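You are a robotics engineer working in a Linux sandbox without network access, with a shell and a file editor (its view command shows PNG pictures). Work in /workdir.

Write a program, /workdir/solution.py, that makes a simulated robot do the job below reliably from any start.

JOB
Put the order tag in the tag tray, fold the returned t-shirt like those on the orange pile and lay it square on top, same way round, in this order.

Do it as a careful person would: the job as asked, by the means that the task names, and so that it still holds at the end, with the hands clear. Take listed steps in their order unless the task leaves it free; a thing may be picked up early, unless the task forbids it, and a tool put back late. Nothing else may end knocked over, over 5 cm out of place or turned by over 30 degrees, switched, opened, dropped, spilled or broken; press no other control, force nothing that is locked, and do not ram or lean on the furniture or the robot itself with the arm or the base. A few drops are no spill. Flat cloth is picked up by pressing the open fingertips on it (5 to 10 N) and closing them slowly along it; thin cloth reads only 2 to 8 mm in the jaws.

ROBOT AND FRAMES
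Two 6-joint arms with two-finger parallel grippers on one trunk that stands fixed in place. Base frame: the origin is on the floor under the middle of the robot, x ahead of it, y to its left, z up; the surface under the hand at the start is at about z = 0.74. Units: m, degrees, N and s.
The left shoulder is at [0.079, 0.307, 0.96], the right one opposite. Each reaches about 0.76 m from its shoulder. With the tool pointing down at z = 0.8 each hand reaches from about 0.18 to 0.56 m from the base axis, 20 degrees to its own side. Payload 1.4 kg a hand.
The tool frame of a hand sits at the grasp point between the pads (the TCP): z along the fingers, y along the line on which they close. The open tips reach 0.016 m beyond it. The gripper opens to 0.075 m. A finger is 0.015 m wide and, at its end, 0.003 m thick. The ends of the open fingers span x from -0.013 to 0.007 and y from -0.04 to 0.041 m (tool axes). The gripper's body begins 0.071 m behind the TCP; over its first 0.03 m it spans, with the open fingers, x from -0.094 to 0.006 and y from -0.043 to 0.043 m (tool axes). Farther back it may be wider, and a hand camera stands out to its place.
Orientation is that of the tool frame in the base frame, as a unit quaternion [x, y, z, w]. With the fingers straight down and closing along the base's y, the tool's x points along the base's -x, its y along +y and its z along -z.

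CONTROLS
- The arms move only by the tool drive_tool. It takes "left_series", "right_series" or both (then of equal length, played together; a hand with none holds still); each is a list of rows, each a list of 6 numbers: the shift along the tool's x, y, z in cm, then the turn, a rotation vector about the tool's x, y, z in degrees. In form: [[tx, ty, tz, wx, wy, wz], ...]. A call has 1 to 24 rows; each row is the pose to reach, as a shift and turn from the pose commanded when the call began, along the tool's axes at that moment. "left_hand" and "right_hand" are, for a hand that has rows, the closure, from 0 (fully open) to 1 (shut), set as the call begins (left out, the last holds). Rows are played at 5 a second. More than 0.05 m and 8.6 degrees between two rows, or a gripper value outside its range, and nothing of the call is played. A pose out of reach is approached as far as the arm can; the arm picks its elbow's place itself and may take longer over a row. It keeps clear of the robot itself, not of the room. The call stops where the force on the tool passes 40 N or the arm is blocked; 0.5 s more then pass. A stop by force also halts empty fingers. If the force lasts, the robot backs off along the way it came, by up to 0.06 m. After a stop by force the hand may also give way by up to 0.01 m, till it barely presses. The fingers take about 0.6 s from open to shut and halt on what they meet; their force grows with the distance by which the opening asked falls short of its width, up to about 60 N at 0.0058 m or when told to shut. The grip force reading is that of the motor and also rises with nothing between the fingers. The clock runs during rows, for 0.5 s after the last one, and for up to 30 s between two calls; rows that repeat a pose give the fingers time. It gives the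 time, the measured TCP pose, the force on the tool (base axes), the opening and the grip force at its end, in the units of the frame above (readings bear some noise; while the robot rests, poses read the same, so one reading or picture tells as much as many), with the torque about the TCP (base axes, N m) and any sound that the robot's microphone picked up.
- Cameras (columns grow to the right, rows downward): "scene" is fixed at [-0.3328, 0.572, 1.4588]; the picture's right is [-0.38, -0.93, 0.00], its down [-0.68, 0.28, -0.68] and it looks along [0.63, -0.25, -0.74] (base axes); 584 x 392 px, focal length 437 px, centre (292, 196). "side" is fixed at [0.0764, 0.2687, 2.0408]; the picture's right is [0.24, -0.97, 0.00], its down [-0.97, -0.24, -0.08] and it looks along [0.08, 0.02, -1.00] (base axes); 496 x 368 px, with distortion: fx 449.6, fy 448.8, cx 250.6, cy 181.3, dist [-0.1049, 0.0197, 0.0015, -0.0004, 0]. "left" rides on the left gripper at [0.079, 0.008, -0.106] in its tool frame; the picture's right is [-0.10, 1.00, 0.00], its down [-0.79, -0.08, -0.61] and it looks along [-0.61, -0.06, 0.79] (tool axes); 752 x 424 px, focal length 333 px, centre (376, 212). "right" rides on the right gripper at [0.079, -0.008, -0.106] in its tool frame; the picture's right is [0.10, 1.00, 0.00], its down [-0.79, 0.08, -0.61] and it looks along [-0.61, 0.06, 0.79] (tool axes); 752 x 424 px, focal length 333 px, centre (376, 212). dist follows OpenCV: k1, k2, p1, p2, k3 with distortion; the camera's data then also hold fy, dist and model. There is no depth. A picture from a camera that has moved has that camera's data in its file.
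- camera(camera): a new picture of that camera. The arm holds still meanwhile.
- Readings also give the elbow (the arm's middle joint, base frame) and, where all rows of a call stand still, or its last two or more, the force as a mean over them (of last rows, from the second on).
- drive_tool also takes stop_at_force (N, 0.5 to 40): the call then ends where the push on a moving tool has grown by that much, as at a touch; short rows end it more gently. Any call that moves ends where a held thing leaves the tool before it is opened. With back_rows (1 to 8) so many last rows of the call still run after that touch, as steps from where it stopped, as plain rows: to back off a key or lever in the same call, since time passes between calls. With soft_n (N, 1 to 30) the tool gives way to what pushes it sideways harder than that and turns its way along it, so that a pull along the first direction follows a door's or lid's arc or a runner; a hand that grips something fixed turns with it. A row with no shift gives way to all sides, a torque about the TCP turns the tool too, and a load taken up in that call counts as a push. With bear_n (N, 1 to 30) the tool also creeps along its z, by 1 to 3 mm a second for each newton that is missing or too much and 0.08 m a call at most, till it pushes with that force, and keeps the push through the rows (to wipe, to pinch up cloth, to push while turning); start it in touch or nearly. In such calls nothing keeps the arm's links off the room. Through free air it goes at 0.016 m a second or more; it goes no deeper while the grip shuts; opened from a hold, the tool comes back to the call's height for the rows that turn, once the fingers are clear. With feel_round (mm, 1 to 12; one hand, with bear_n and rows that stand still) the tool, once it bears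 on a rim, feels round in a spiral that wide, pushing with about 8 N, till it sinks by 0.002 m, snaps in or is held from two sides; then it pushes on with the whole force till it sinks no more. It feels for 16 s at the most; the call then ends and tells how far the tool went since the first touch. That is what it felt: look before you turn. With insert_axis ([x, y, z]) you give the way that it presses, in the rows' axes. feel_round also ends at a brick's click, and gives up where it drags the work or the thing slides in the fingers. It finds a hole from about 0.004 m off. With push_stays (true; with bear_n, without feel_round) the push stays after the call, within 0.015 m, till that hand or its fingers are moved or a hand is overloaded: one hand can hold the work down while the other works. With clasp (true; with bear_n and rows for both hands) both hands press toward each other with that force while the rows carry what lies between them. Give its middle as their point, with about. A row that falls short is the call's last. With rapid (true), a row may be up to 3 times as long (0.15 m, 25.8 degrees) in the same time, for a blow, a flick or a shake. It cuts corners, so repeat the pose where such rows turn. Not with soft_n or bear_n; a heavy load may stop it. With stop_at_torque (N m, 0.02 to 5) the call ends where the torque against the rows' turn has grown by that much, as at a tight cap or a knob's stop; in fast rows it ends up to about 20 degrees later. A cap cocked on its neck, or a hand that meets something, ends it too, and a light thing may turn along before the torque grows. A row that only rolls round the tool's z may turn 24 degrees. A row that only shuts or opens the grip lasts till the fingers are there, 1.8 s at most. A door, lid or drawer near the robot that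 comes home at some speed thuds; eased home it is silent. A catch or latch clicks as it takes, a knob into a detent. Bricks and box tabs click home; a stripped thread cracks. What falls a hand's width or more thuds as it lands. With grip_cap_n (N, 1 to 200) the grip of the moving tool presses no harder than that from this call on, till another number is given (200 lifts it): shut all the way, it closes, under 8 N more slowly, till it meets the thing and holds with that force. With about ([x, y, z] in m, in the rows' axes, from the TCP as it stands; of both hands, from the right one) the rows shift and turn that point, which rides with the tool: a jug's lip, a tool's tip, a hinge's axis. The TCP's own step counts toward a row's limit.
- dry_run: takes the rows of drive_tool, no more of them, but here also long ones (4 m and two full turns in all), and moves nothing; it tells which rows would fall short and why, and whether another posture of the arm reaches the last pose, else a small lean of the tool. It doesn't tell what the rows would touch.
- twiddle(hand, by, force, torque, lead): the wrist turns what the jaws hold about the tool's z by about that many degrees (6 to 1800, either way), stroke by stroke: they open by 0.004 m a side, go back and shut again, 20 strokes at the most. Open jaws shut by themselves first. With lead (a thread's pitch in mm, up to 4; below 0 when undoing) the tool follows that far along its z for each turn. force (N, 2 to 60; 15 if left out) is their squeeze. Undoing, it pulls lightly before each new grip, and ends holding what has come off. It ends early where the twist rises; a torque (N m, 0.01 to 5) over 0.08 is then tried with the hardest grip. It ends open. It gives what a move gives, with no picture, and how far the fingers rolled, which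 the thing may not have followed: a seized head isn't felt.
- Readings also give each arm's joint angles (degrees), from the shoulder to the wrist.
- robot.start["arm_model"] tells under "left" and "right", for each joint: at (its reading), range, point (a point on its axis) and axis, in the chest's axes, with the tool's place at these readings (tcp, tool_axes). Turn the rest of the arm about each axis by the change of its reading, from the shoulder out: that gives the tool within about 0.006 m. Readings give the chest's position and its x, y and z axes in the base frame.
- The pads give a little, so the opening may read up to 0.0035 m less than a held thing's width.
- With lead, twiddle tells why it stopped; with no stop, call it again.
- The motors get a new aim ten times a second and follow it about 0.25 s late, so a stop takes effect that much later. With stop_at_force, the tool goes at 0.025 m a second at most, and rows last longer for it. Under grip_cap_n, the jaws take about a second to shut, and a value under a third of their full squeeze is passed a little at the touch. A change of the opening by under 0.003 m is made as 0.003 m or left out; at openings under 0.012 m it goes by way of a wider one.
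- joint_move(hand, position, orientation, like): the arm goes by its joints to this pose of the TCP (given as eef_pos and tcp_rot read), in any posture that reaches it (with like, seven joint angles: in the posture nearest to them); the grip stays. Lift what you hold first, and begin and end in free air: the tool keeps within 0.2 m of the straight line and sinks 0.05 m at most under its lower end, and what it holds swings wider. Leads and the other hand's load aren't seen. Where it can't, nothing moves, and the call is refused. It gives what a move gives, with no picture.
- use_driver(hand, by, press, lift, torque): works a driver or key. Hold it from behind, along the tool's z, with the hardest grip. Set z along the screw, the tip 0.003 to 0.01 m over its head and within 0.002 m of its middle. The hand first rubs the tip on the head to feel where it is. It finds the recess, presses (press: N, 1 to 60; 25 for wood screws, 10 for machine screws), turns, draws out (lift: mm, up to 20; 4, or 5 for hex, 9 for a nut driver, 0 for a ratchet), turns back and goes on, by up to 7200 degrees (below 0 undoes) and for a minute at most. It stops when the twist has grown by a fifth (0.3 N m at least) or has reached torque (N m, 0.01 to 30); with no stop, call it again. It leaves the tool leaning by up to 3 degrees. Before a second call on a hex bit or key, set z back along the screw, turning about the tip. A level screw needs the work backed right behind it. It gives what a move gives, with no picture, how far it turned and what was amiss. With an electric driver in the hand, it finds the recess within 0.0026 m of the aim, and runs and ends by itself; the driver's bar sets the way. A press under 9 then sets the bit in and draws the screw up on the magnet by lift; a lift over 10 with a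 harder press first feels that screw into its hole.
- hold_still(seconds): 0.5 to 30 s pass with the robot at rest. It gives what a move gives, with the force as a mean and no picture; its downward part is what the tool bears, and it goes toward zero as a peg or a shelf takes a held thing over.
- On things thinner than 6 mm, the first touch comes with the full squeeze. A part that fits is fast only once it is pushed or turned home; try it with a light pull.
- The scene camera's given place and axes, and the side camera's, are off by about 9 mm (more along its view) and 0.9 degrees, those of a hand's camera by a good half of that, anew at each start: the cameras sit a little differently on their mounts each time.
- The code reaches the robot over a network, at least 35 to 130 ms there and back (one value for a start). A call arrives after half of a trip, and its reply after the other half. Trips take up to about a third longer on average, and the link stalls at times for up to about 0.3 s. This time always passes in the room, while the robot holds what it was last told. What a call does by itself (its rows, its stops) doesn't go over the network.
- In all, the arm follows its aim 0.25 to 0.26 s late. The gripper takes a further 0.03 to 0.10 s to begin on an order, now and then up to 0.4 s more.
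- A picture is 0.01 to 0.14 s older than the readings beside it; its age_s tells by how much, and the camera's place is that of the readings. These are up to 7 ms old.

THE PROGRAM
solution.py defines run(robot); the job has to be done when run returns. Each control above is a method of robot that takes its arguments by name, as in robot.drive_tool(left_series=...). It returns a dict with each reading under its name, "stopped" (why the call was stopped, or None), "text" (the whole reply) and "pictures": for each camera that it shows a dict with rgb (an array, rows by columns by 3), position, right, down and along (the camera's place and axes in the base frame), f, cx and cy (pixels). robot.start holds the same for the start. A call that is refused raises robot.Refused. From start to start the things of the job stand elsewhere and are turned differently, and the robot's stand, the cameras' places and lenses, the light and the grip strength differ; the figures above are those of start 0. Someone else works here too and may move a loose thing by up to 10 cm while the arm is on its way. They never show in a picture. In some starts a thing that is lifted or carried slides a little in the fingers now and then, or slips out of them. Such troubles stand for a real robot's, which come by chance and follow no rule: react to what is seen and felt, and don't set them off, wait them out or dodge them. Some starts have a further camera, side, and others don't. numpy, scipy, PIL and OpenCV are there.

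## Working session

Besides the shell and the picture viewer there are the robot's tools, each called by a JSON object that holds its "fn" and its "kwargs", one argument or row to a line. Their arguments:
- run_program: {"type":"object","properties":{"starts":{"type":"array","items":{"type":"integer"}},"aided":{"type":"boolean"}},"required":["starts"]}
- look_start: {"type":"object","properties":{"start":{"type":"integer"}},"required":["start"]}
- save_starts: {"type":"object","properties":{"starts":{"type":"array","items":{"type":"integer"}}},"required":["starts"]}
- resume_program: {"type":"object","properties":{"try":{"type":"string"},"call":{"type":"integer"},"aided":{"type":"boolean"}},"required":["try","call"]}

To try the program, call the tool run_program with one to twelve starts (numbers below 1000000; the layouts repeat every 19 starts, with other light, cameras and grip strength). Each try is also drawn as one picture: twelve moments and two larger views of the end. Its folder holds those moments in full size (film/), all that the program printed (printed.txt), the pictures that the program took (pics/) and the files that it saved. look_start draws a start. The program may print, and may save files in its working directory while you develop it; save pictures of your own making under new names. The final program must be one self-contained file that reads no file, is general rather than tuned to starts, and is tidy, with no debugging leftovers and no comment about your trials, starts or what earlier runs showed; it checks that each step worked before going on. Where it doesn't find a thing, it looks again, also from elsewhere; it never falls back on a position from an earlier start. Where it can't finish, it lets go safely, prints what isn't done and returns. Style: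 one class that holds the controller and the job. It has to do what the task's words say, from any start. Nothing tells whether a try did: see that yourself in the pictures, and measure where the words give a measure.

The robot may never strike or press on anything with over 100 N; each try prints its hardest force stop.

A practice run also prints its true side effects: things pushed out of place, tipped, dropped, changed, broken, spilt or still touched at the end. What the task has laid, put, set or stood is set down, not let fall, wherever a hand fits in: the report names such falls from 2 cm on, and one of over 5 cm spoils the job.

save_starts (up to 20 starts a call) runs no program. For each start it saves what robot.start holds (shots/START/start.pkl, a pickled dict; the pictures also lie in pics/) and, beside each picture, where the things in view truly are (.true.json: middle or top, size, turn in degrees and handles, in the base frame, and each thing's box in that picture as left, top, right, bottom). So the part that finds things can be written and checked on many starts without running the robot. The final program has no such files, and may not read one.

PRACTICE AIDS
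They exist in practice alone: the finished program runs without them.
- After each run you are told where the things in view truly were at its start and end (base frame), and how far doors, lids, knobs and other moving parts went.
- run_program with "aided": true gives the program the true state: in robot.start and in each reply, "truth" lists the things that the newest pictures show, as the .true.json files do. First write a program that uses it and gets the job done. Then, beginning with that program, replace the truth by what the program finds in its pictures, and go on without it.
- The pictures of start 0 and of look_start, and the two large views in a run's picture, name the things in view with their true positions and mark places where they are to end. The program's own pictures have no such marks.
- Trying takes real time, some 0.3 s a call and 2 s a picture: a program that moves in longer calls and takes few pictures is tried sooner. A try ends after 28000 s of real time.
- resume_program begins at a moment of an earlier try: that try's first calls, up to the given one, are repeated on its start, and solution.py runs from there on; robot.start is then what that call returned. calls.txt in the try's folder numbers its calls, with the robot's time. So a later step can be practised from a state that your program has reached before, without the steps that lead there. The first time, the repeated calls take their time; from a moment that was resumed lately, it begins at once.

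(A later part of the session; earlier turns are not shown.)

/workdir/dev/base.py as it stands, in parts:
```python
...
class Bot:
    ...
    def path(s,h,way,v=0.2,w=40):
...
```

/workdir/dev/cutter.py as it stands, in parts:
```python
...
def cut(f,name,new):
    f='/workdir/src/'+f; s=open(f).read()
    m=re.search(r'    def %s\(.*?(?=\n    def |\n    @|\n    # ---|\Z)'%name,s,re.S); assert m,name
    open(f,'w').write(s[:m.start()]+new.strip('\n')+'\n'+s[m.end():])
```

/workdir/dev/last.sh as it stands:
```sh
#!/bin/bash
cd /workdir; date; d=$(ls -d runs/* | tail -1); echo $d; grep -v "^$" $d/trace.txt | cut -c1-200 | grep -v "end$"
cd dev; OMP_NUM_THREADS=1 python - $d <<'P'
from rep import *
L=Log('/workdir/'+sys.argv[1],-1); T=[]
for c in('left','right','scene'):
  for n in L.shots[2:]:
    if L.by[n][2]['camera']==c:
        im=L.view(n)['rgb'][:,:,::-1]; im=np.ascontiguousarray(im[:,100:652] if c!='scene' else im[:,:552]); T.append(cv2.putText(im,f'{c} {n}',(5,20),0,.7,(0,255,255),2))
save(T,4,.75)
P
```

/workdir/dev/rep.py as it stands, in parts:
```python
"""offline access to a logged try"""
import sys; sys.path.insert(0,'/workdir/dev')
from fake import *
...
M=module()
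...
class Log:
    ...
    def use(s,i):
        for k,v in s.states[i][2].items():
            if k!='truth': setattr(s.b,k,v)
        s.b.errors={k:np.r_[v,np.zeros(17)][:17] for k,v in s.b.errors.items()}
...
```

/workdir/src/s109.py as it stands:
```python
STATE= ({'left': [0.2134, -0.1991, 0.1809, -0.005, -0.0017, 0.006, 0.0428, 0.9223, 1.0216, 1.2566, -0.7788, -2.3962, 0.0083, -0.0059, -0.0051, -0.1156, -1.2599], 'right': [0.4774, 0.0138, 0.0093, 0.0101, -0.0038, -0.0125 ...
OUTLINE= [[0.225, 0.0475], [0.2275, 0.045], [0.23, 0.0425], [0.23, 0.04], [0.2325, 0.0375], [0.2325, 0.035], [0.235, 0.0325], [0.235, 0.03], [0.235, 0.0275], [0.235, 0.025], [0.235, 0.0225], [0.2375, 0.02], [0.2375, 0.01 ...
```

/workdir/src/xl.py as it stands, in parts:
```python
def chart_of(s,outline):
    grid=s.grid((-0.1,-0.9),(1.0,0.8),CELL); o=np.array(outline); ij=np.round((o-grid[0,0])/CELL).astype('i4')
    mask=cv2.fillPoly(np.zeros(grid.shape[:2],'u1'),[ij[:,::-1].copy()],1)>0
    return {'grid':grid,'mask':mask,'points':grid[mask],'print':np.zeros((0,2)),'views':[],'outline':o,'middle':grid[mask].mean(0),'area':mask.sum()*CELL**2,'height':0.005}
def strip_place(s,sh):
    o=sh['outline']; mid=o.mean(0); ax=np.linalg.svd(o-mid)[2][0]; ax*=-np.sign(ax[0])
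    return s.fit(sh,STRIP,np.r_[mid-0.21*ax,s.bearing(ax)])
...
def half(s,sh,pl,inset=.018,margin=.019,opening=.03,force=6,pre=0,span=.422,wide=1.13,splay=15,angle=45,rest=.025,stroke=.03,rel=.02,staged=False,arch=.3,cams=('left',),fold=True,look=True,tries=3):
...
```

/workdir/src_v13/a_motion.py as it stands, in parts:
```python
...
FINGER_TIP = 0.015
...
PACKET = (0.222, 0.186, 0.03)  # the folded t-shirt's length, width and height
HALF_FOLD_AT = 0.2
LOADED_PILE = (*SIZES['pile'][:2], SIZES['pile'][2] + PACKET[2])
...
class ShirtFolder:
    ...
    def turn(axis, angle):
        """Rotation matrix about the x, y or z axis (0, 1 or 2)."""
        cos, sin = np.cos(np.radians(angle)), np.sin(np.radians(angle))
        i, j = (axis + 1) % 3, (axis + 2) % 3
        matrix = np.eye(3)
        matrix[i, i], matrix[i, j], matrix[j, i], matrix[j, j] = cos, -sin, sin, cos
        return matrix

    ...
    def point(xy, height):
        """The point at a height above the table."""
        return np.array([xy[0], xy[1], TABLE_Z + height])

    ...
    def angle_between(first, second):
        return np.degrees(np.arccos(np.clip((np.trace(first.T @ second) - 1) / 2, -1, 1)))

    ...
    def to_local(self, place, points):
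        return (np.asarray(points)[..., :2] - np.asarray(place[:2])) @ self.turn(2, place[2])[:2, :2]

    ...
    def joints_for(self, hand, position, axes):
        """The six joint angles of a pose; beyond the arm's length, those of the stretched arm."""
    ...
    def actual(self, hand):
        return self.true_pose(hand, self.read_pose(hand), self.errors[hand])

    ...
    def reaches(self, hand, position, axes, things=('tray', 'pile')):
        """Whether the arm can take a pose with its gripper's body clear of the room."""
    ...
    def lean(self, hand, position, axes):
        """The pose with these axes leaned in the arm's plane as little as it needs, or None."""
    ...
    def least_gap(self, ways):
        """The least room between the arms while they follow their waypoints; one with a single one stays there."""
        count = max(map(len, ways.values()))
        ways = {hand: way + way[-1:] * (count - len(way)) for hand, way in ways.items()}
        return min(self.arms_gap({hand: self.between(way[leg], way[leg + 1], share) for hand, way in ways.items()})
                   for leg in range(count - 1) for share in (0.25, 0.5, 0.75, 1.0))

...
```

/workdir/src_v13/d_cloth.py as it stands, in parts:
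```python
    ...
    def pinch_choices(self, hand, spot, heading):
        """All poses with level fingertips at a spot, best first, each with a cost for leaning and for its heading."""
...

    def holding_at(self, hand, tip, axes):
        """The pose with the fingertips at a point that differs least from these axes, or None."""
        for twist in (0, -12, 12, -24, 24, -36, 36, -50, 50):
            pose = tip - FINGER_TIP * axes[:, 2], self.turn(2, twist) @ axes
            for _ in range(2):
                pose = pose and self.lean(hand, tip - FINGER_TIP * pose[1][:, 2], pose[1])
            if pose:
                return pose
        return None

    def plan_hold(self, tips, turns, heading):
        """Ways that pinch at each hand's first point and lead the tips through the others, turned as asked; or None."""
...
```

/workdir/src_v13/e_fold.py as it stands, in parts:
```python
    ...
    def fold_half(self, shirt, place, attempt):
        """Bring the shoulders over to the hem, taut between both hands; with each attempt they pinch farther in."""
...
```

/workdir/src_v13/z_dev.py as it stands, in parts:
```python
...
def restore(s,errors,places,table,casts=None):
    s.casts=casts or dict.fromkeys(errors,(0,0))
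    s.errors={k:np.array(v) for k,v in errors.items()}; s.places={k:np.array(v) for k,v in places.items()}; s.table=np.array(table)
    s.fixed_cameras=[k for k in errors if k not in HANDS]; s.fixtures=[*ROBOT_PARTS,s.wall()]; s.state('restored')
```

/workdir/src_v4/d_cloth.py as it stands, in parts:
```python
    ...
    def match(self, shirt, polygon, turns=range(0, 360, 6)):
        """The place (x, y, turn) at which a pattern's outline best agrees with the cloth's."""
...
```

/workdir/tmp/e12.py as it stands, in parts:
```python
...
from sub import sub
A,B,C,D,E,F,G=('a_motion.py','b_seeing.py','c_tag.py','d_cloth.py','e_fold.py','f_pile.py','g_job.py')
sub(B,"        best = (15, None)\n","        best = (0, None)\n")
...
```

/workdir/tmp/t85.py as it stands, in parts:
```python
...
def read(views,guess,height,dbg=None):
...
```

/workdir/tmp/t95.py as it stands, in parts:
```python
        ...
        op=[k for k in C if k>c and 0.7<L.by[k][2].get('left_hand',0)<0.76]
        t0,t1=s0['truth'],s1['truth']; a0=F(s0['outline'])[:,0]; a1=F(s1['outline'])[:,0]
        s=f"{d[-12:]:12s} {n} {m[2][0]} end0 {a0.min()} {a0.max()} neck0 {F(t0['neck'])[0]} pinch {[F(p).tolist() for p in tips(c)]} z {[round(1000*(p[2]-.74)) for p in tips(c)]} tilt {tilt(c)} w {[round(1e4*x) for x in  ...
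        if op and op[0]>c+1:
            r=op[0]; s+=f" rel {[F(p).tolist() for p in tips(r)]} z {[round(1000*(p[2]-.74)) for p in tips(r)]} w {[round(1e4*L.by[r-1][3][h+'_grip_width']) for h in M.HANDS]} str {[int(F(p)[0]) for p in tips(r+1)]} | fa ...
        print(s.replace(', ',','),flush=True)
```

View /workdir/tmp/m.png

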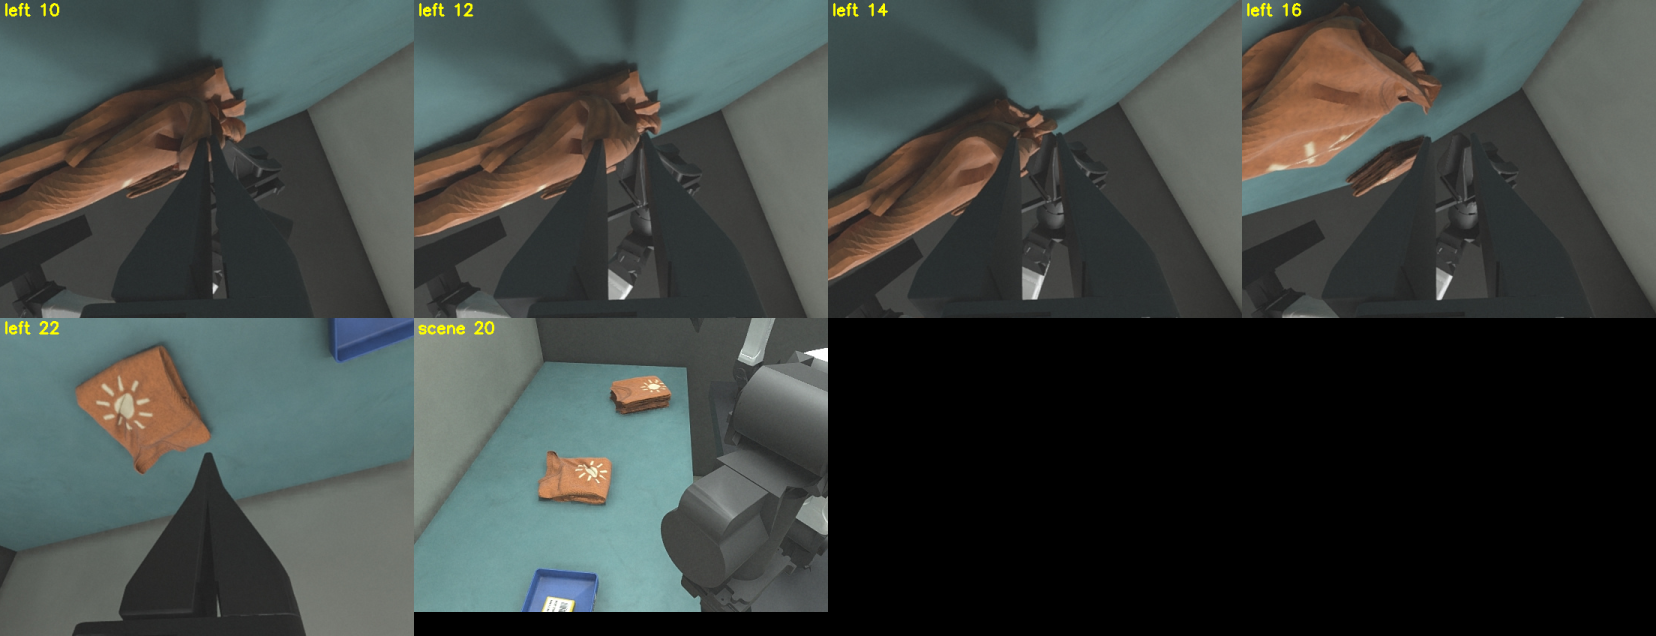

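```bash
cd /workdir; python - <<'E'
s=open('tmp/t95.py').read()
s=s.replace("""        print(s.replace(', ',','),flush=True)""","""        if op and op[0]>c+1:
            def att(k):
                b.reading=L.by[k][3]; out=[]
                for h in M.HANDS:
                    A=b.turn(2,-(pl[2]+180))@b.actual(h)[1]; out.append(A)
                return out
            A0,A1=att(c),att(r); txt=''
            for a0,a1 in zip(A0,A1):
                f=a1@a0.T@[-1,0,0]
                txt+=f" z0 {np.round(a0[:,2],1)} z1 {np.round(a1[:,2],1)} free {np.round(f,1)} |"
            print(d[-8:],n,txt,'curl',F(t1['neck'])[0]-a1_min,round(1000*(t1['neck'][2]-.74)),flush=True)""").replace("a1=F(s1['outline'])[:,0]","a1=F(s1['outline'])[:,0]; a1_min=a1.min()")
open('tmp/t98.py','w').write(s)
E
cd dev; OMP_NUM_THREADS=1 python ../tmp/t98.py 041 042 | sed 's/  */ /g; s/0\././g'
```

```text
_start77 455 z0 [ . -.5 -.9] z1 [-.2 -.8 -.6] free [-.7 .6 -.5] | z0 [ .1 .4 -.9] z1 [ .7 . -.7] free [-.8 . -.7] | curl 16 8
_start78 426 z0 [ . -.6 -.8] z1 [ .3 -.8 -.5] free [-.7 .2 -.7] | z0 [ .1 .6 -.8] z1 [ .3 .8 -.5] free [-.8 -.2 -.5] | curl 20 2
_start79 430 z0 [ .2 -.5 -.9] z1 [ .6 -.6 -.6] free [-.9 -.1 -.5] | z0 [-.1 .6 -.8] z1 [ .4 .7 -.6] free [-.8 .1 -.6] | curl 31 27
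_start80 322 z0 [-.1 -.2 -1. ] z1 [ .6 -.6 -.5] free [-.4 . -.9] | z0 [-.1 .6 -.8] z1 [ .2 .8 -.5] free [-.8 -. -.6] | curl 17 5
_start80 637 z0 [ . -.6 -.8] z1 [ . -.6 -.8] free [-1. -. .] | z0 [ .1 .6 -.8] z1 [ .1 .6 -.8] free [-1. -. .] | curl 428 2
_start80 662 z0 [ . -.6 -.8] z1 [ . -.6 -.8] free [-1. -. .] | z0 [ .1 .6 -.8] z1 [ .1 .6 -.8] free [-1. -. .] | curl 425 2
_start80 687 z0 [-.1 -.6 -.8] z1 [-.1 -.6 -.8] free [-1. -. .] | z0 [-.1 .2 -1. ] z1 [-.1 .2 -1. ] free [-1. -. .] | curl 426 2
_start80 712 z0 [-.3 -.5 -.8] z1 [ .2 -.8 -.6] free [-.8 -.1 -.5] | z0 [-.1 .2 -1. ] z1 [ .5 .4 -.7] free [-.8 .1 -.6] | curl 17 31
_start81 397 z0 [-.2 -.3 -.9] z1 [ .6 -.7 -.4] free [-.4 . -.9] | z0 [-. .5 -.9] z1 [ .2 .8 -.6] free [-.9 -.1 -.5] | curl 35 4
_start81 622 z0 [ . -.5 -.9] z1 [ . -.5 -.9] free [-1. -. .] | z0 [ . .6 -.8] z1 [ . .6 -.8] free [-1. -. .] | curl 428 2
_start81 647 z0 [-. -.6 -.8] z1 [-. -.6 -.8] free [-1. . .] | z0 [ . .6 -.8] z1 [ . .6 -.8] free [-1. . .] | curl 434 2
_start81 672 z0 [-. -.6 -.8] z1 [ .1 -.9 -.5] free [-.8 .2 -.6] | z0 [ . .6 -.8] z1 [ .4 .8 -.5] free [-.8 -. -.6] | curl 54 47
_start81 697 z0 [ .1 -.6 -.8] z1 [-.4 -.7 -.6] free [-.8 .1 .6] | z0 [-. .5 -.9] z1 [-.3 .6 -.8] free [-.9 -.1 .3] | curl 13 16
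_start83 466 z0 [ . -.4 -.9] z1 [ .7 . -.7] free [-.8 -. -.6] | z0 [-. .6 -.8] z1 [ .1 .8 -.5] free [-.5 .5 .7] | curl 14 3
_start83 491 z0 [ .1 -.3 -.9] z1 [-.2 -.1 -1. ] free [-.9 -.1 .3] | z0 [ .1 .6 -.8] z1 [-.5 .7 -.6] free [-.7 -.1 .7] | curl 22 7
_start89 448 z0 [ .2 -.6 -.8] z1 [ .2 -.6 -.8] free [-1. . -.] | z0 [-.1 .5 -.9] z1 [-.1 .4 -.9] free [-1. . .] | curl 426 2
_start89 473 z0 [ . -.6 -.8] z1 [ .2 -.8 -.6] free [-.8 .2 -.5] | z0 [-.1 .6 -.8] z1 [ .3 .8 -.5] free [-.7 -.1 -.7] | curl 28 16
_start91 345 z0 [ . -.6 -.8] z1 [ .2 -.8 -.6] free [-.8 .2 -.6] | z0 [-. .5 -.9] z1 [ .3 .8 -.5] free [-.8 -.1 -.6] | curl 6 15
_start94 430 z0 [-. -.6 -.8] z1 [ .4 -.8 -.5] free [-.9 -.1 -.5] | z0 [ .1 .5 -.9] z1 [ .6 .6 -.6] free [-.8 .1 -.6] | curl 17 10
start103 933 z0 [-.1 -.6 -.8] z1 [ .3 -.8 -.6] free [-.8 -. -.6] | z0 [-. .1 -1. ] z1 [ .7 .5 -.5] free [-.6 .1 -.8] | curl 15 2
start104 341 z0 [ .1 -.6 -.8] z1 [ .3 -.8 -.5] free [-.7 .3 -.7] | z0 [-.1 .3 -.9] z1 [ .8 .4 -.5] free [-.3 -.2 -.9] | curl 21 2
start105 423 z0 [-.3 -.4 -.9] z1 [ .3 -.8 -.6] free [-.8 -.2 -.6] | z0 [-.2 .2 -1. ] z1 [ .6 .6 -.5] free [-.6 .1 -.8] | curl 17 2
start106 299 z0 [-.3 -.4 -.9] z1 [ .5 -.8 -.4] free [-.2 -.1 -1. ] | z0 [-.2 .3 -.9] z1 [ .6 .6 -.6] free [-.5 -.1 -.9] | curl 41 26
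start106 840 z0 [-.1 -.2 -1. ] z1 [ .7 -.5 -.5] free [-.5 . -.9] | z0 [-.3 .4 -.9] z1 [ .5 .7 -.4] free [-.3 . -1. ] | curl 14 2
start106 1122 z0 [ .2 -.3 -.9] z1 [ .4 -.7 -.6] free [-.9 .1 -.5] | z0 [-.1 .6 -.8] z1 [ .2 .8 -.5] free [-.8 -. -.7] | curl 12 2
start107 359 z0 [-. -.1 -1. ] z1 [ .7 -.4 -.6] free [-.7 -.1 -.7] | z0 [-.3 .4 -.9] z1 [ .2 .8 -.6] free [-.8 .2 -.5] | curl 19 2
start108 361 z0 [-.3 -.4 -.9] z1 [ .5 -.7 -.5] free [-.4 . -.9] | z0 [-.2 .3 -.9] z1 [ .6 .6 -.5] free [-.4 -. -.9] | curl 64 28
start108 831 z0 [-.2 -.3 -.9] z1 [ .2 -.9 -.5] free [-.9 -.2 -.4] | z0 [-.2 .2 -1. ] z1 [ .6 .6 -.5] free [-.5 .1 -.9] | curl 23 2
start108 1310 z0 [-.1 -.5 -.9] z1 [ .3 -.8 -.6] free [-.8 . -.6] | z0 [-.1 .2 -1. ] z1 [ .7 .5 -.5] free [-.5 -.1 -.9] | curl 34 15
start109 490 z0 [-.1 -.4 -.9] z1 [-.1 -.4 -.9] free [-1. -. .] | z0 [-.1 .2 -1. ] z1 [-.1 .2 -1. ] free [-1. . .] | curl 436 2
start109 516 z0 [-.1 -.2 -1. ] z1 [-.1 -.2 -1. ] free [-1. -. .] | z0 [-.2 .4 -.9] z1 [-.2 .4 -.9] free [-1. . .] | curl 438 2
start109 541 z0 [-.2 -.3 -.9] z1 [ .5 -.6 -.7] free [-.6 .1 -.8] | z0 [-.1 .6 -.8] z1 [ .1 .8 -.5] free [-.8 -.2 -.6] | curl 44 35
start109 773 z0 [ . -. -1.] z1 [-. -. -1.] free [-1. . .] | z0 [-.2 .3 -.9] z1 [-.2 .3 -.9] free [-1. . .] | curl 420 2
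start109 798 z0 [-.2 -.4 -.9] z1 [ .5 -.6 -.6] free [-.5 .1 -.9] | z0 [-.2 .3 -.9] z1 [ .5 .7 -.5] free [-.5 -. -.9] | curl 63 23
start110 387 z0 [-.3 -.4 -.9] z1 [ .2 -.8 -.6] free [-.8 -.2 -.5] | z0 [-. .1 -1. ] z1 [ .7 .4 -.6] free [-.7 .1 -.7] | curl 13 2
start110 685 z0 [-.3 -.4 -.9] z1 [-.3 -.4 -.9] free [-1. -. -.] | z0 [-.1 .2 -1. ] z1 [-.1 .2 -1. ] free [-1. -. .] | curl 419 2
start110 710 z0 [-.4 -. -.9] z1 [ .5 -.6 -.6] free [-.4 -.1 -.9] | z0 [-.2 .3 -.9] z1 [ .7 .5 -.5] free [-.3 -.2 -.9] | curl 59 28
start111 452 z0 [-.1 -.2 -1. ] z1 [ .6 -.6 -.6] free [-.6 -.1 -.8] | z0 [-.2 .4 -.9] z1 [ .3 .7 -.6] free [-.8 .2 -.5] | curl 12 2
start111 861 z0 [-.2 -.6 -.8] z1 [-.2 -.6 -.8] free [-1. -. .] | z0 [-.1 .2 -1. ] z1 [-.1 .2 -1. ] free [-1. . .] | curl 425 2
start111 886 z0 [-.2 -.3 -.9] z1 [ .6 -.6 -.6] free [-.5 . -.9] | z0 [-.2 .4 -.9] z1 [ .3 .8 -.6] free [-.8 .1 -.6] | curl 42 28
start112 389 z0 [ . -.3 -.9] z1 [ .4 -.7 -.7] free [-.9 . -.5] | z0 [-.2 .3 -.9] z1 [ .6 .7 -.4] free [-.3 . -.9] | curl 43 2
start112 641 z0 [-.2 -.4 -.9] z1 [-.2 -.4 -.9] free [-1. . .] | z0 [-.1 .2 -1. ] z1 [-.1 .2 -1. ] free [-1. -. .] | curl 444 2
start112 667 z0 [-.2 -.3 -.9] z1 [-.2 -.3 -.9] free [-1. . .] | z0 [-.2 .4 -.9] z1 [-.2 .4 -.9] free [-1. -. .] | curl 445 2
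start112 693 z0 [-.2 -.3 -.9] z1 [-.2 -.3 -.9] free [-1. -. .] | z0 [-.2 .5 -.9] z1 [-.2 .4 -.9] free [-1. -. .] | curl 446 2
start112 718 z0 [-.3 -.4 -.9] z1 [ .6 -.6 -.5] free [-.2 .1 -1. ] | z0 [-.2 .4 -.9] z1 [ .2 .8 -.5] free [-.7 -. -.7] | curl 73 29
start112 975 z0 [-.2 -.3 -.9] z1 [ .6 -.6 -.5] free [-.4 . -.9] | z0 [-.1 .3 -.9] z1 [ .3 .7 -.6] free [-.8 -. -.6] | curl 38 2
_start95 670 z0 [ .1 -.5 -.9] z1 [ .1 -.5 -.9] free [-1. . .] | z0 [ .2 .6 -.8] z1 [ .2 .6 -.8] free [-1. -. .] | curl 414 2
_start95 695 z0 [ .1 -.5 -.9] z1 [ .7 -.2 -.6] free [-.7 . -.7] | z0 [ .2 .6 -.8] z1 [ .1 .9 -.4] free [-.8 .2 .6] | curl 87 27
_start95 992 z0 [ . -.5 -.9] z1 [ .8 -.2 -.6] free [-.6 .1 -.8] | z0 [ .2 .3 -.9] z1 [ .4 .8 -.5] free [-.4 -.5 -.8] | curl 23 2
_start96 464 z0 [ .2 -.6 -.8] z1 [ .2 -.6 -.8] free [-1. . .] | z0 [ .1 .4 -.9] z1 [ .1 .3 -.9] free [-1. -. .] | curl 428 2
_start96 489 z0 [ .2 -.6 -.8] z1 [ .2 -.6 -.8] free [-1. . -.] | z0 [ .1 .5 -.9] z1 [ .1 .5 -.9] free [-1. -. .] | curl 427 2
_start96 515 z0 [ . -.5 -.9] z1 [-.1 -.9 -.5] free [-.6 .5 -.6] | z0 [ .1 .5 -.9] z1 [ .8 .1 -.6] free [-.6 -.2 -.7] | curl 26 3
```

```bash
cd /workdir; cat > tmp/t99.py <<'E'
import sys,time; sys.path.insert(0,'/workdir/dev')
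from rep import *
L=Log('/workdir/runs/047_start109',0); b=L.b
from scipy.spatial.transform import Rotation as R
RS=R.random(60000,random_state=0).as_matrix()
for hand,sd in(('left',1),('right',-1)):
  for x in (0.62,0.645,0.67):
    tip=b.point((x,sd*0.085),0.033); t=time.time()
    F=np.array([A for A in RS if A[2,2]<-0.2 and A[0,2]>-0.5 and b.reaches(hand,tip-0.015*A[:,2],A)])
    print(hand,x,len(F),round(time.time()-t,1))
    for cost,first in b.pinch_choices(hand,np.array([0.25,sd*0.06]),90)[:40:6]:
        s=f"  cost {cost:.0f} z0 {np.round(first[1][:,2],1)} j6 {b.joints_for(hand,*first)[5]:.0f}"
        for ang in (45,90):
            D=b.turn(1,ang)@first[1]; e=np.array([b.angle_between(A,D) for A in F]); A=F[e.argmin()]
            s+=f" | {ang}: err {e.min():.0f} z {np.round(A[:,2],1)} free {np.round(A@first[1].T@[-1,0,0],1)} j6 {b.joints_for(hand,tip,A)[5]:.0f}"
        p=b.holding_at(hand,tip,b.turn(1,45)@first[1]); s+=f" | now {b.angle_between(p[1],b.turn(1,45)@first[1]):.0f} {np.round(p[1]@first[1].T@[-1,0,0],1)}" if p else ''
        print(s.replace('  ',' ').replace('0.','.'))
  break
E
cd dev; OMP_NUM_THREADS=1 python ../tmp/t99.py
```

```text
left 0.62 2447 1.8
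 cost 29 z0 [-.  .1 -1. ] j6 -13 | 45: err 68 z [ .2 -.4 -.9] free [-.9 .1 -.3] j6 -54 | 90: err 107 z [ .2 -.8 -.6] free [-.8 -.5 .3] j6 -6 | now 72 [-.9 .1 -.4]
 cost 51 z0 [-. -.1 -1. ] j6 94 | 45: err 61 z [ .2 -.3 -.9] free [-.9 -.4 -.1] j6 89 | 90: err 94 z [ .1 -.8 -.6] free [-.8 -.5 .5] j6 109 | now 74 [-.9 .1 -.4]
 cost 67 z0 [-.2 -.3 -.9] j6 85 | 45: err 62 z [ .1 -.5 -.8] free [-.8 -.5 -. ] j6 96 | 90: err 93 z [ .1 -.8 -.6] free [-.8 -.6 .3] j6 109 | now 90 [-.7 . -.7]
 cost 81 z0 [-.3 -.2 -.9] j6 -94 | 45: err 63 z [ . -.6 -.8] free [-.9 -.4 -.1] j6 -103 | 90: err 96 z [ .1 -.8 -.6] free [-.6 -.7 .4] j6 -69
 cost 89 z0 [-.2 -.1 -1. ] j6 -104 | 45: err 64 z [ . -.6 -.8] free [-.8 -.6 .2] j6 -103 | 90: err 96 z [ . -.8 -.6] free [-.6 -.7 .5] j6 -80 | now 70 [-.9 -.4 .3]
 cost 102 z0 [-.4 -.2 -.9] j6 52 | 45: err 78 z [ .1 -.8 -.5] free [-.4 -.8 .4] j6 102 | 90: err 100 z [ .1 -.8 -.6] free [-.3 -.9 .4] j6 109 | now 106 [-.6 -.1 -.8]
left 0.645 2006 1.7
 cost 29 z0 [-.  .1 -1. ] j6 -13 | 45: err 73 z [ .4 -.3 -.9] free [-.9 . -.4] j6 -50 | 90: err 112 z [ .3 -.8 -.5] free [-.7 -.5 .4] j6 9 | now 78 [-.9 .1 -.5]
 cost 51 z0 [-. -.1 -1. ] j6 94 | 45: err 66 z [ .3 -.4 -.9] free [-.9 -.4 -.1] j6 89 | 90: err 102 z [ .2 -.5 -.8] free [-.8 -.6 .1] j6 106 | now 80 [-.8 . -.5]
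 cost 67 z0 [-.2 -.3 -.9] j6 85 | 45: err 67 z [ .2 -.5 -.8] free [-.8 -.6 -. ] j6 106 | 90: err 105 z [ .2 -.5 -.8] free [-.8 -.6 -. ] j6 106 | now 98 [-.7 -. -.8]
 cost 81 z0 [-.3 -.2 -.9] j6 -94 | 45: err 68 z [ .2 -.5 -.9] free [-.9 -.4 -.2] j6 -104 | 90: err 102 z [ .1 -.8 -.6] free [-.7 -.7 .3] j6 -71
 cost 89 z0 [-.2 -.1 -1. ] j6 -104 | 45: err 67 z [ .1 -.7 -.7] free [-.9 -.4 .1] j6 -113 | 90: err 101 z [ .1 -.8 -.6] free [-.7 -.6 .3] j6 -91 | now 74 [-.9 -.4 .2]
 cost 102 z0 [-.4 -.2 -.9] j6 52 | 45: err 84 z [ .2 -.7 -.7] free [-.5 -.8 .1] j6 91 | 90: err 110 z [ .2 -.8 -.5] free [-.4 -.9 .4] j6 113 | now 114 [-.4 -.1 -.9]
left 0.67 1533 1.6
 cost 29 z0 [-.  .1 -1. ] j6 -13 | 45: err 79 z [ .4 -.4 -.8] free [-.9 -.1 -.5] j6 -45 | 90: err 117 z [ .4 -.8 -.5] free [-.7 -.6 .4] j6 14 | now 84 [-.8 . -.6]
 cost 51 z0 [-. -.1 -1. ] j6 94 | 45: err 72 z [ .4 -.4 -.9] free [-.8 -.6 -.2] j6 100 | 90: err 109 z [ .3 -.6 -.7] free [-.8 -.6 .1] j6 109 | now 88 [-.8 . -.6]
 cost 67 z0 [-.2 -.3 -.9] j6 85 | 45: err 74 z [ .3 -.6 -.7] free [-.7 -.7 -. ] j6 109 | 90: err 111 z [ .3 -.6 -.7] free [-.7 -.7 -. ] j6 109 | now 103 [-.5 .1 -.8]
 cost 81 z0 [-.3 -.2 -.9] j6 -94 | 45: err 73 z [ .2 -.7 -.7] free [-.8 -.5 -.1] j6 -94 | 90: err 108 z [ .2 -.8 -.6] free [-.7 -.7 .1] j6 -77
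 cost 89 z0 [-.2 -.1 -1. ] j6 -104 | 45: err 71 z [ .2 -.6 -.8] free [-.9 -.5 -.1] j6 -113 | 90: err 107 z [ .2 -.8 -.6] free [-.6 -.7 .4] j6 -77 | now 80 [-.9 -.4 .1]
 cost 102 z0 [-.4 -.2 -.9] j6 52 | 45: err 89 z [ .3 -.7 -.6] free [-.4 -.9 .2] j6 107 | 90: err 117 z [ .3 -.7 -.6] free [-.4 -.9 .2] j6 107 | now 120 [-.3 -.1 -.9]
```

```bash
cd /workdir; cat > tmp/t99.py <<'E'
import sys,time; sys.path.insert(0,'/workdir/dev')
from rep import *
L=Log('/workdir/runs/047_start109',0); b=L.b
def hold(hand,tip,axes,kind):
    P=[]
    for tw in range(-90,91,15):
        A={'v':b.turn(2,tw)@axes,'z':axes@b.turn(2,tw),'x':b.turn(0,tw)@axes}[kind]
        pose=tip-0.015*A[:,2],A
        for _ in range(2): pose=pose and b.lean(hand,tip-0.015*pose[1][:,2],pose[1])
        if pose: P.append((b.angle_between(pose[1],axes),tw,pose))
    return min(P,key=lambda p:p[0]) if P else None
hand='left'; sd=1
for x in (0.645,):
    tip=b.point((x,sd*0.085),0.033); t=time.time()
    for cost,first in b.pinch_choices(hand,np.array([0.25,sd*0.06]),90)[:40:3]:
        s=f"  cost {cost:.0f} z0 {np.round(first[1][:,2],1)} y0 {np.round(first[1][:,1],1)}"
        for kind in 'vz':
          for ang in (45,):
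            D=b.turn(1,ang)@first[1]; t=time.time(); p=hold(hand,tip,D,kind)
            if p: A=p[2][1]; s+=f" | {kind}{ang}: err {p[0]:.0f} tw {p[1]} z {np.round(A[:,2],1)} free {np.round(A@first[1].T@[-1,0,0],1)} j6 {b.joints_for(hand,tip,A)[5]:.0f} {time.time()-t:.2f}s"
        print(s.replace('  ',' ').replace('0.','.'))
E
cd dev; OMP_NUM_THREADS=1 python ../tmp/t99.py
```

```text
 cost 29 z0 [-.  .1 -1. ] y0 [.9 .4 . ] | v45: err 77 tw 15 z [ .4 -.5 -.8] free [-.9 -.1 -.4] j6 -44 .07s | z45: err 78 tw 0 z [ .4 -.4 -.8] free [-.9 .1 -.5] j6 -52 .07s
 cost 42 z0 [-.  .1 -1. ] y0 [.8 .6 . ] | v45: err 80 tw 0 z [ .4 -.4 -.8] free [-.8 .1 -.5] j6 -38 .08s | z45: err 80 tw 0 z [ .4 -.4 -.8] free [-.8 .1 -.5] j6 -38 .07s
 cost 51 z0 [-. -.1 -1. ] y0 [-.8 .6 . ] | v45: err 77 tw 60 z [ .2 -.8 -.5] free [-.8 -.5 .4] j6 113 .07s | z45: err 71 tw -45 z [ .3 -.4 -.8] free [-.8 -.6 -. ] j6 104 .07s
 cost 59 z0 [-.1 -.2 -1. ] y0 [-.8 .6 . ] | v45: err 88 tw 0 z [ .4 -.6 -.7] free [-.8 . -.6] j6 57 .08s | z45: err 72 tw -45 z [ .3 -.6 -.8] free [-.8 -.6 -.1] j6 100 .08s
 cost 67 z0 [-.2 -.3 -.9] y0 [-.8 .6 . ] | v45: err 95 tw -15 z [ .4 -.5 -.7] free [-.6 .2 -.8] j6 47 .08s | z45: err 70 tw -60 z [ .2 -.6 -.7] free [-.7 -.7 .1] j6 111 .08s
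 cost 75 z0 [-.3 .2 -.9] y0 [.6 .8 . ] | v45: err 98 tw 0 z [ .5 -.3 -.8] free [-.7 -. -.8] j6 -25 .08s | z45: err 97 tw -15 z [ .5 -.3 -.8] free [-.7 -.3 -.7] j6 -11 .08s
 cost 81 z0 [-.3 -.2 -.9] y0 [ .6 -.8 . ] | z45: err 72 tw -30 z [ .2 -.6 -.8] free [-.9 -.4 -.3] j6 -107 .08s
 cost 86 z0 [-.2 -.1 -1. ] y0 [-.4 .9 . ] | v45: err 93 tw -15 z [ .5 -.3 -.8] free [-.7 .2 -.7] j6 22 .08s | z45: err 81 tw -45 z [ .4 -.5 -.8] free [-.8 -.6 -.2] j6 71 .08s
 cost 89 z0 [-.2 -.1 -1. ] y0 [ .4 -.9 . ] | z45: err 73 tw -45 z [ .2 -.5 -.8] free [-.8 -.6 -.1] j6 -102 .08s
 cost 97 z0 [-.5 -.4 -.8] y0 [ .6 -.8 . ] | z45: err 76 tw -75 z [ .2 -.7 -.6] free [-.6 -.8 -. ] j6 -74 .08s
 cost 102 z0 [-.4 -.2 -.9] y0 [-.4 .9 . ] | v45: err 111 tw -15 z [ .5 -.5 -.7] free [-.4 .1 -.9] j6 18 .08s | z45: err 88 tw -75 z [ .3 -.6 -.7] free [-.5 -.9 -.1] j6 91 .08s
 cost 116 z0 [-.5 -.1 -.9] y0 [-.1 1.  . ] | v45: err 111 tw -15 z [ .5 -.3 -.8] free [-.4 .1 -.9] j6 6 .08s | z45: err 97 tw -75 z [ .4 -.5 -.8] free [-.4 -.9 -.2] j6 79 .08s
```

```bash
cd /workdir/dev; OMP_NUM_THREADS=1 python - <<'E'
from cutter import cut
cut('d_cloth.py','holding_at','''    def holding_at(self, hand, tip, axes):
        """The pose with the fingertips at a point that differs least from these axes, or None."""
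        least, best = np.inf, None
        for roll in sorted(range(-60, 61, 15), key=abs):
            pose = abs(roll) < least and (tip, axes @ self.turn(2, roll))
            for _ in range(2):
                pose = pose and self.lean(hand, tip - FINGER_TIP * pose[1][:, 2], pose[1])
            if pose and self.angle_between(pose[1], axes) < least - 3:
                least, best = self.angle_between(pose[1], axes), pose
        return best
''')
E
cd ..; git diff --no-index src_v13/d_cloth.py src/d_cloth.py | head -50; cat > src/x14.py <<'E'
def main(s):
    restore(s,*STATE); sh=chart_of(s,OUTLINE); pl=strip_place(s,sh)
    half(s,sh,pl,inset=.024,arch=.19,span=.416,cams=('left','right'))
E
./mk.sh src/s109.py src/xl.py src/x14.py
cat > tmp/t100.py <<'E'
import sys,time; sys.path.insert(0,'/workdir/dev')
from rep import *
for r,n in(('042_start109',465),('042_start106',274),('042_start95',967),('042_start96',438),('042_start104',316)):
    L=Log('/workdir/runs/'+r,-1); b=L.b; L.use([i for i,s in enumerate(L.states) if s[0]==n][0])
    sh=M.chart_of(b,[x for k,t,x in L.data if t=='shirt' and k<=n][-1]['outline']); pl=M.strip_place(b,sh)
    def fo(ways,*a):
        for h,w in ways.items():
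            R=b.turn(2,-(pl[2]+180)); print(' ',h,'y0',np.round(R@w[0][1][:,1],1),'z0',np.round(R@w[0][1][:,2],1),'free',[np.round(R@p[1]@w[0][1].T@R.T@[-1,0,0],1).tolist() for p in w[3:]],'steps',[round(b.angle_between(p[1],q[1])) for p,q in zip(w,w[1:])])
        print('  gap',b.least_gap(ways))
    b.fold_over=fo; t=time.time(); print(r); b.fold_half(sh,pl,0); print(time.time()-t)
E
sed -i 's/^HALF_FOLD_AT = 0.2$/HALF_FOLD_AT = 0.21/' src/a_motion.py; ./mk.sh src/s109.py src/xl.py src/x14.py; cd dev; OMP_NUM_THREADS=1 python ../tmp/t100.py | sed 's/0\././g; s/, /,/g'
```

```text
042_start109
  left y0 [ 1.  -.2  . ] z0 [-.1 -.6 -.8] free [[-1.0,-.0,.3],[-1.0,-.1,.2],[-1.0,-.1,-.0],[-.9,-.1,-.4],[-.9,-.1,-.5]] steps [2,7,9,13,18,21,8]
  right y0 [.8 .7 . ] z0 [-.   .1 -1. ] free [[-1.0,-.0,.2],[-1.0,-.1,-.0],[-1.0,.2,-.2],[-.9,.4,-.3],[-.8,.6,-.2]] steps [2,7,5,17,17,19,14]
  gap .038879526027646
1.148013591766357
042_start106
  left y0 [ .9 -.4  . ] z0 [-.2 -.5 -.8] free [[-1.0,.0,.2],[-1.0,-.1,.1],[-.9,-.4,.2],[-.8,-.1,-.5],[-.8,-.1,-.6]] steps [2,7,5,13,18,46,8]
  right y0 [.8 .6 . ] z0 [-.1  .2 -1. ] free [[-1.0,-.0,.2],[-1.0,.2,.1],[-1.0,.2,-.2],[-.8,.6,-.2],[-.7,.6,-.3]] steps [2,7,5,17,20,27,10]
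  gap .054422614260903106
8.315331935882568
042_start95
  left y0 [-1.  -.2  . ] z0 [ .1 -.3 -.9] free [[-1.0,.0,.1],[-1.0,-.0,-.1],[-.9,-.2,-.2],[-.8,-.2,-.5],[-.4,.5,-.7]] steps [1,3,4,12,17,20,52]
  right y0 [-.9  .5  . ] z0 [ .3  .5 -.8] free [[-1.0,-.0,.1],[-1.0,-.0,.1],[-1.0,-.0,.0],[-.4,-.6,-.7],[-.4,-.5,-.8]] steps [1,3,4,10,10,64,6]
  gap .03832278295313976
29.71935272216797
042_start96
  left y0 [ 1.  -.2  . ] z0 [-.1 -.3 -.9] free [[-1.0,.1,.2],[-.9,-.0,.4],[-.9,.1,.3],[-.6,.5,-.7],[-.5,.5,-.7]] steps [2,7,13,15,14,69,6]
  right y0 [.8 .5 . ] z0 [-.1  .2 -1. ] free [[-1.0,.0,-.1],[-.9,.0,-.4],[-.8,-.0,-.6],[-.5,-.0,-.8],[-.3,.7,-.7]] steps [2,7,16,17,17,19,45]
  gap .02608496760206449
6.9773948192596436
042_start104
  left y0 [1.  .1 . ] z0 [ .1 -.6 -.8] free [[-1.0,-.0,-.0],[-1.0,.0,-.0],[-1.0,-.0,-.2],[-.8,.1,-.6],[-.7,.1,-.7]] steps [0,0,0,0,12,27,10]
  right y0 [-1. -.  .] z0 [-.   .5 -.9] free [[-1.0,.0,.0],[-1.0,.0,-.2],[-.9,.0,-.4],[-.7,.1,-.7],[-.6,.1,-.8]] steps [0,0,0,10,14,20,10]
  gap .023577948696339533
62.20353651046753bash: git: command not found
```

{"fn": "resume_program", "kwargs": {
  "try": "042_start109",
  "call": 463,
  "aided": true
}}

```text
start 109: the program ran to its end; ended at 765 s after 32 calls; force stops 0; side effects: rn tray was pushed out of place; picture: runs/048_start109/film.png
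truly, at the start (base frame, m): order tag middle [0.307, 0.264, 0.749], turned -46.0 degrees; tray top [0.52, 0.24, 0.744], turned -90.0 degrees; returned t-shirt middle [0.52, -0.15, 0.762], its own corners (two of the hem, then the upper outer ends) [[0.465, -0.158, 0.743], [0.525, -0.146, 0.742], [0.533, -0.219, 0.741], [0.51, -0.027, 0.741]], the middle of its top edge [0.574, -0.13, 0.742], 22% lying open; tag tray middle [0.52, 0.24, 0.757], turned -90.0 degrees
truly, at the end (base frame, m): order tag middle [0.525, 0.407, 0.753], turned -93.0 degrees; tray top [0.523, 0.406, 0.744], turned -90.0 degrees; returned t-shirt middle [0.572, 0.017, 0.755], its own corners (two of the hem, then the upper outer ends) [[0.645, 0.025, 0.752], [0.675, -0.003, 0.752], [0.571, 0.024, 0.749], [0.597, 0.102, 0.749]], the middle of its top edge [0.665, -0.013, 0.759], 25% lying open; folded orange t-shirt middle [0.431, -0.463, 0.792], turned -66.0 degrees; folded orange t-shirt middle [0.437, -0.473, 0.771], turned -65.0 degrees; folded orange t-shirt middle [0.44, -0.463, 0.75], turned -68.0 degrees; tag tray middle [0.523, 0.406, 0.757], turned -90.0 degrees
touch 7 tips [[398, -71, 2], [412, 68, 11]] w [298, 298] f [6, 7] ('neck', [420, 7], 2, 'box', [-7, 5, 406, 426], 'top', 38)
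shut 8 tips [[393, -70, 2], [408, 66, 11]] w [21, 0] f [9, 8] ('neck', [422, 9], 2, 'box', [-7, 5, 405, 410], 'top', 37)
touch 13 tips [[393, -70, 2], [406, 68, 12]] w [21, 378] f [10, 6] ('neck', [421, 8], 2, 'box', [-7, 5, 410, 425], 'top', 37)
shut 14 tips [[393, -70, 2], [400, 65, 12]] w [21, 21] f [8, 8] ('neck', [422, 8], 2, 'box', [-7, 5, 410, 415], 'top', 37)
over 17 tips [[21, -80, 39], [18, 80, 37]] w [21, 21] f [0, 1] ('neck', [24, 26], 46, 'box', [-15, 4, 175, 188], 'top', 68)
open 20 tips [[21, -80, 39], [17, 80, 37]] w [202, 199] f [1, 1] ('neck', [19, 25], 41, 'box', [-15, 4, 175, 190], 'top', 59)
stroked 23 tips [[-7, -86, 39], [-12, 87, 39]] w [202, 199] f [0, 1] ('neck', [-4, 21], 21, 'box', [-15, 5, 175, 190], 'top', 40)
raised 26 tips [[-7, -86, 102], [-13, 87, 101]] w [202, 199] f [0, -2] ('neck', [-4, 20], 19, 'box', [-15, 3, 176, 190], 'top', 41)
rest 30 tips [[445, -448, 290], [413, 494, 290]] w [0, 0] f [0, 0] ('neck', [-4, 20], 19, 'box', [-15, 3, 176, 190], 'top', 41)
```

```bash
/workdir/dev/last.sh
```

```text
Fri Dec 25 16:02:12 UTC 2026
runs/048_start109
[8] t=740/43 EMPTY ['right']
[14] t=746/63 pinch left [0.265 0.096] shift [-2.  1.] miss [ 6. -2.  2.] tilt 20 w 0.002
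[14] t=746/63 pinch right [ 0.257 -0.051] shift [-3. -6.] miss [ 8.  5. 12.] tilt 36 w 0.002
```

View /workdir/tmp/m.png

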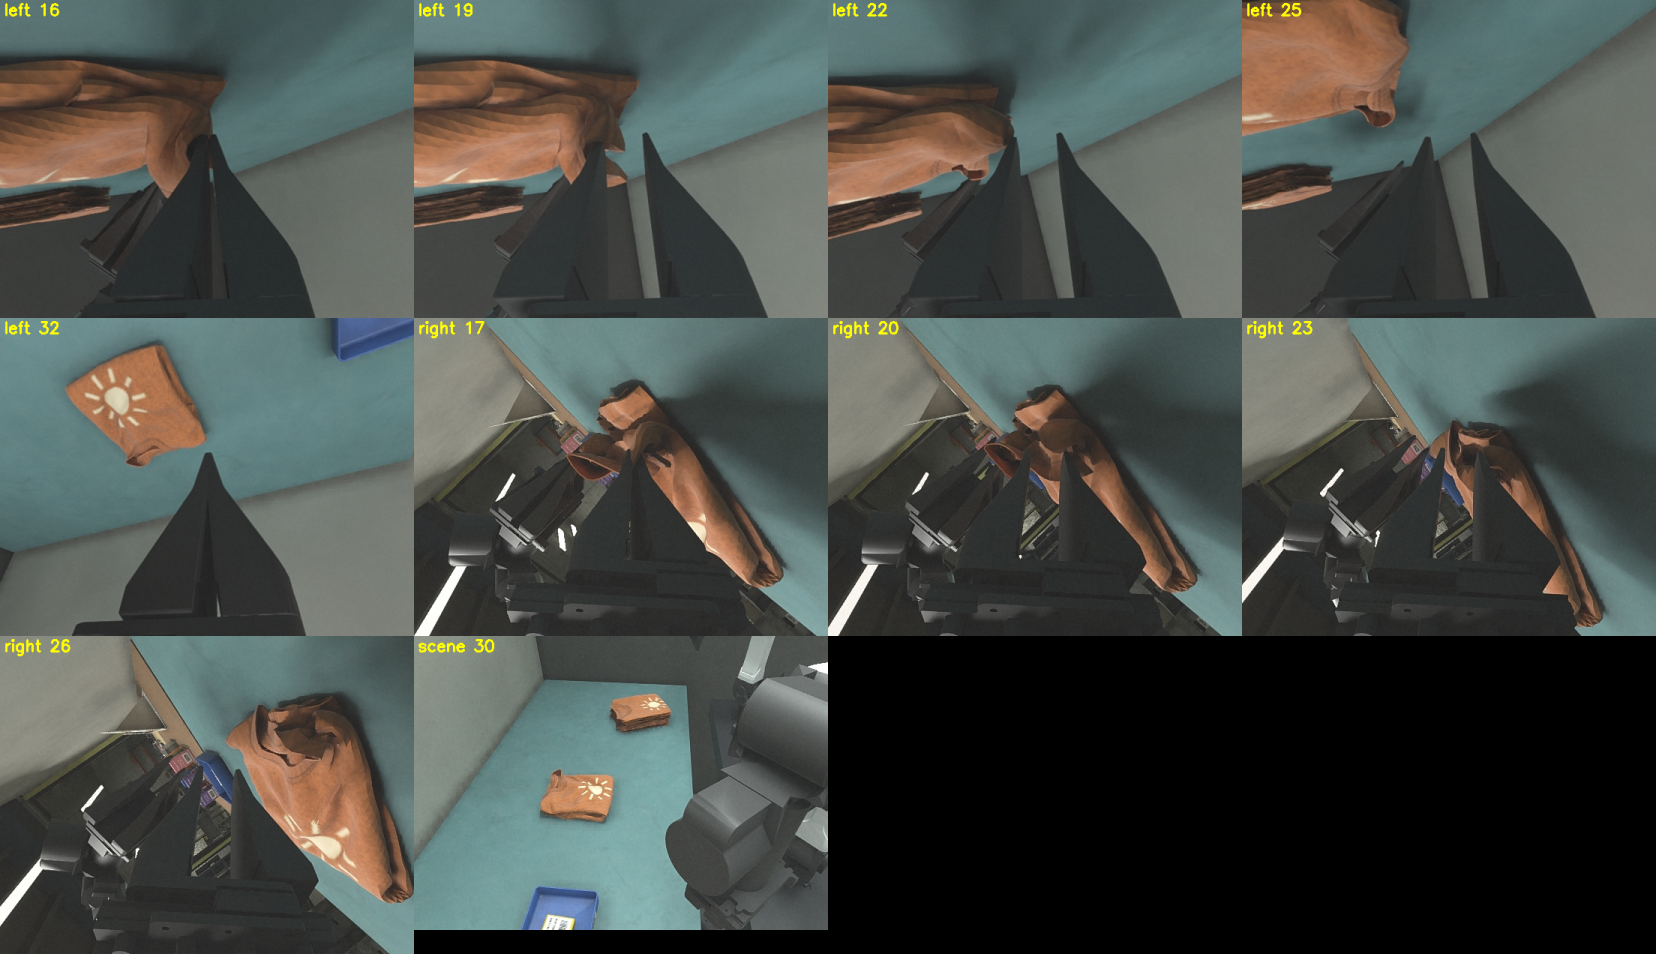

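```bash
cd /workdir; cat > tmp/t101.py <<'E'
import sys,re; sys.path.insert(0,'/workdir/dev')
from rep import *
for run in sys.argv[1:]:
  for d in sorted(glob.glob('/workdir/runs/'+run+'_start*')):
    tr=open(d+'/trace.txt').read().split('\n')
    if not any('INSPECT' in l for l in tr): continue
    L=Log(d,-1); b=L.b
    for i,(n,tag,x) in enumerate(L.states):
        if tag!='laid': continue
        j=max(k for k in range(i) if L.states[k][1]=='packet'); m0=L.states[j][0]
        l=[l for l in tr if l.startswith(f'[{m0}]') and 'PACKET' in l][0]
        m=re.match(r'\[(\d+)\] \S+ PACKET (\w+) \[(.*?)\] out',l); pk=np.array(m[3].split(),float)
        L.use(j); x=[x for k,t,x in L.data if t=='shirt' and k<=m0][-1]
        sun=np.median(x['print'],axis=0); s=b.to_local(pk,sun)
        J=[l for l in tr if l.startswith(f'[{n}]') and 'JUDGE' in l][0]; C=np.array(eval(re.search(r'corners (\[\[.*?\]\])',J)[1])); neck=eval(re.search(r'neck (\[.*?\])',J)[1])
        print(d[-12:],n,'L',round(1000*pk[3]),'sun2fold',round(1000*(s[0]+pk[3]/2)),'sun2far',round(1000*(pk[3]/2-s[0])),'y',round(1000*s[1]),'| pile sun',np.round(1000*L.states[i][2]['sun'][:2]),'fold',np.sort(C[:,0])[:2],'far',np.sort(C[:,0])[2:],'neck',neck,'y',np.sort(C[:,1]),J.split('top')[-1])
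E
cd dev; OMP_NUM_THREADS=1 python ../tmp/t101.py 037 041 042
```

```text
/037_start59 781 L 198 sun2fold 55 sun2far 143 y -9 | pile sun [-64. -20.] fold [-100  -99] far [ 66 100] neck [85, -18] y [-117  -95   90   94]  0.038
/037_start60 588 L 215 sun2fold 74 sun2far 141 y -12 | pile sun [-40. -18.] fold [-110  -93] far [ 75 116] neck [102, 4] y [-95 -71  72  98]  0.042
/037_start66 647 L 202 sun2fold 79 sun2far 123 y -7 | pile sun [-125.  -10.] fold [-107 -104] far [83 88] neck [93, 8] y [-103  -85   79   90]  0.037
/037_start68 600 L 214 sun2fold 66 sun2far 148 y 10 | pile sun [-44.   9.] fold [-103 -101] far [87 92] neck [98, 18] y [-103  -88   79  101]  0.039
/037_start70 648 L 209 sun2fold 62 sun2far 147 y -7 | pile sun [-50.  -9.] fold [-103 -102] far [91 95] neck [94, 0] y [-94 -92 103 108]  0.04
/037_start75 912 L 192 sun2fold 63 sun2far 129 y -20 | pile sun [-41. -16.] fold [-106  -99] far [78 95] neck [96, 11] y [-84 -75  99 115]  0.042
/041_start78 515 L 216 sun2fold 72 sun2far 144 y -1 | pile sun [-45.   5.] fold [-103  -99] far [86 91] neck [94, 31] y [-91 -81  87  99]  0.039
/041_start81 788 L 212 sun2fold 57 sun2far 155 y 15 | pile sun [-57.  12.] fold [-97 -88] far [84 93] neck [104, 15] y [-84 -82  82  94]  0.045
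/041_start89 601 L 206 sun2fold 60 sun2far 146 y -2 | pile sun [-54.  -6.] fold [-110  -99] far [88 99] neck [89, 3] y [-83 -83  86  89]  0.037
/041_start94 523 L 205 sun2fold 72 sun2far 133 y -18 | pile sun [-44.  -7.] fold [-101 -101] far [80 98] neck [94, -7] y [-89 -80  93 106]  0.04
042_start104 413 L 222 sun2fold 95 sun2far 127 y -5 | pile sun [-25.  -2.] fold [-101 -101] far [105 105] neck [114, 7] y [-77 -73  81  89]  0.04
042_start106 394 L 234 sun2fold 116 sun2far 118 y -9 | pile sun [-3.  0.] fold [-84 -84] far [130 156] neck [133, -3] y [-80 -70  92 102]  0.03
042_start106 1221 L 213 sun2fold 78 sun2far 135 y -1 | pile sun [-43.  -5.] fold [-111  -97] far [ 88 100] neck [100, 18] y [-94 -73  89 100]  0.036
042_start107 467 L 218 sun2fold 75 sun2far 143 y -5 | pile sun [-42. -17.] fold [-110 -100] far [ 84 105] neck [97, -34] y [-115  -80   39   74]  0.043
042_start108 473 L 228 sun2fold 115 sun2far 113 y 7 | pile sun [-3.  5.] fold [-88 -85] far [134 159] neck [136, -11] y [-77 -62  89  94]  0.033
042_start108 924 L 244 sun2fold 112 sun2far 132 y -15 | pile sun [-11.  -6.] fold [-105 -104] far [111 135] neck [124, 2] y [-86 -79  87 107]  0.035
042_start110 796 L 241 sun2fold 126 sun2far 115 y -16 | pile sun [  9. -13.] fold [-108 -102] far [145 149] neck [130, -5] y [-78 -64  77  82]  0.033
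042_start111 528 L 241 sun2fold 106 sun2far 135 y 1 | pile sun [-14.   5.] fold [-104  -96] far [127 132] neck [122, 2] y [-78 -71  88  89]  0.034
042_start111 977 L 225 sun2fold 109 sun2far 116 y 5 | pile sun [-11.  11.] fold [-96 -94] far [124 150] neck [125, 14] y [-80 -29  89 101]  0.037
/042_start95 1061 L 211 sun2fold 90 sun2far 121 y 0 | pile sun [-36. -10.] fold [-109  -93] far [ 95 100] neck [104, -18] y [-95 -91  81  90]  0.037
```

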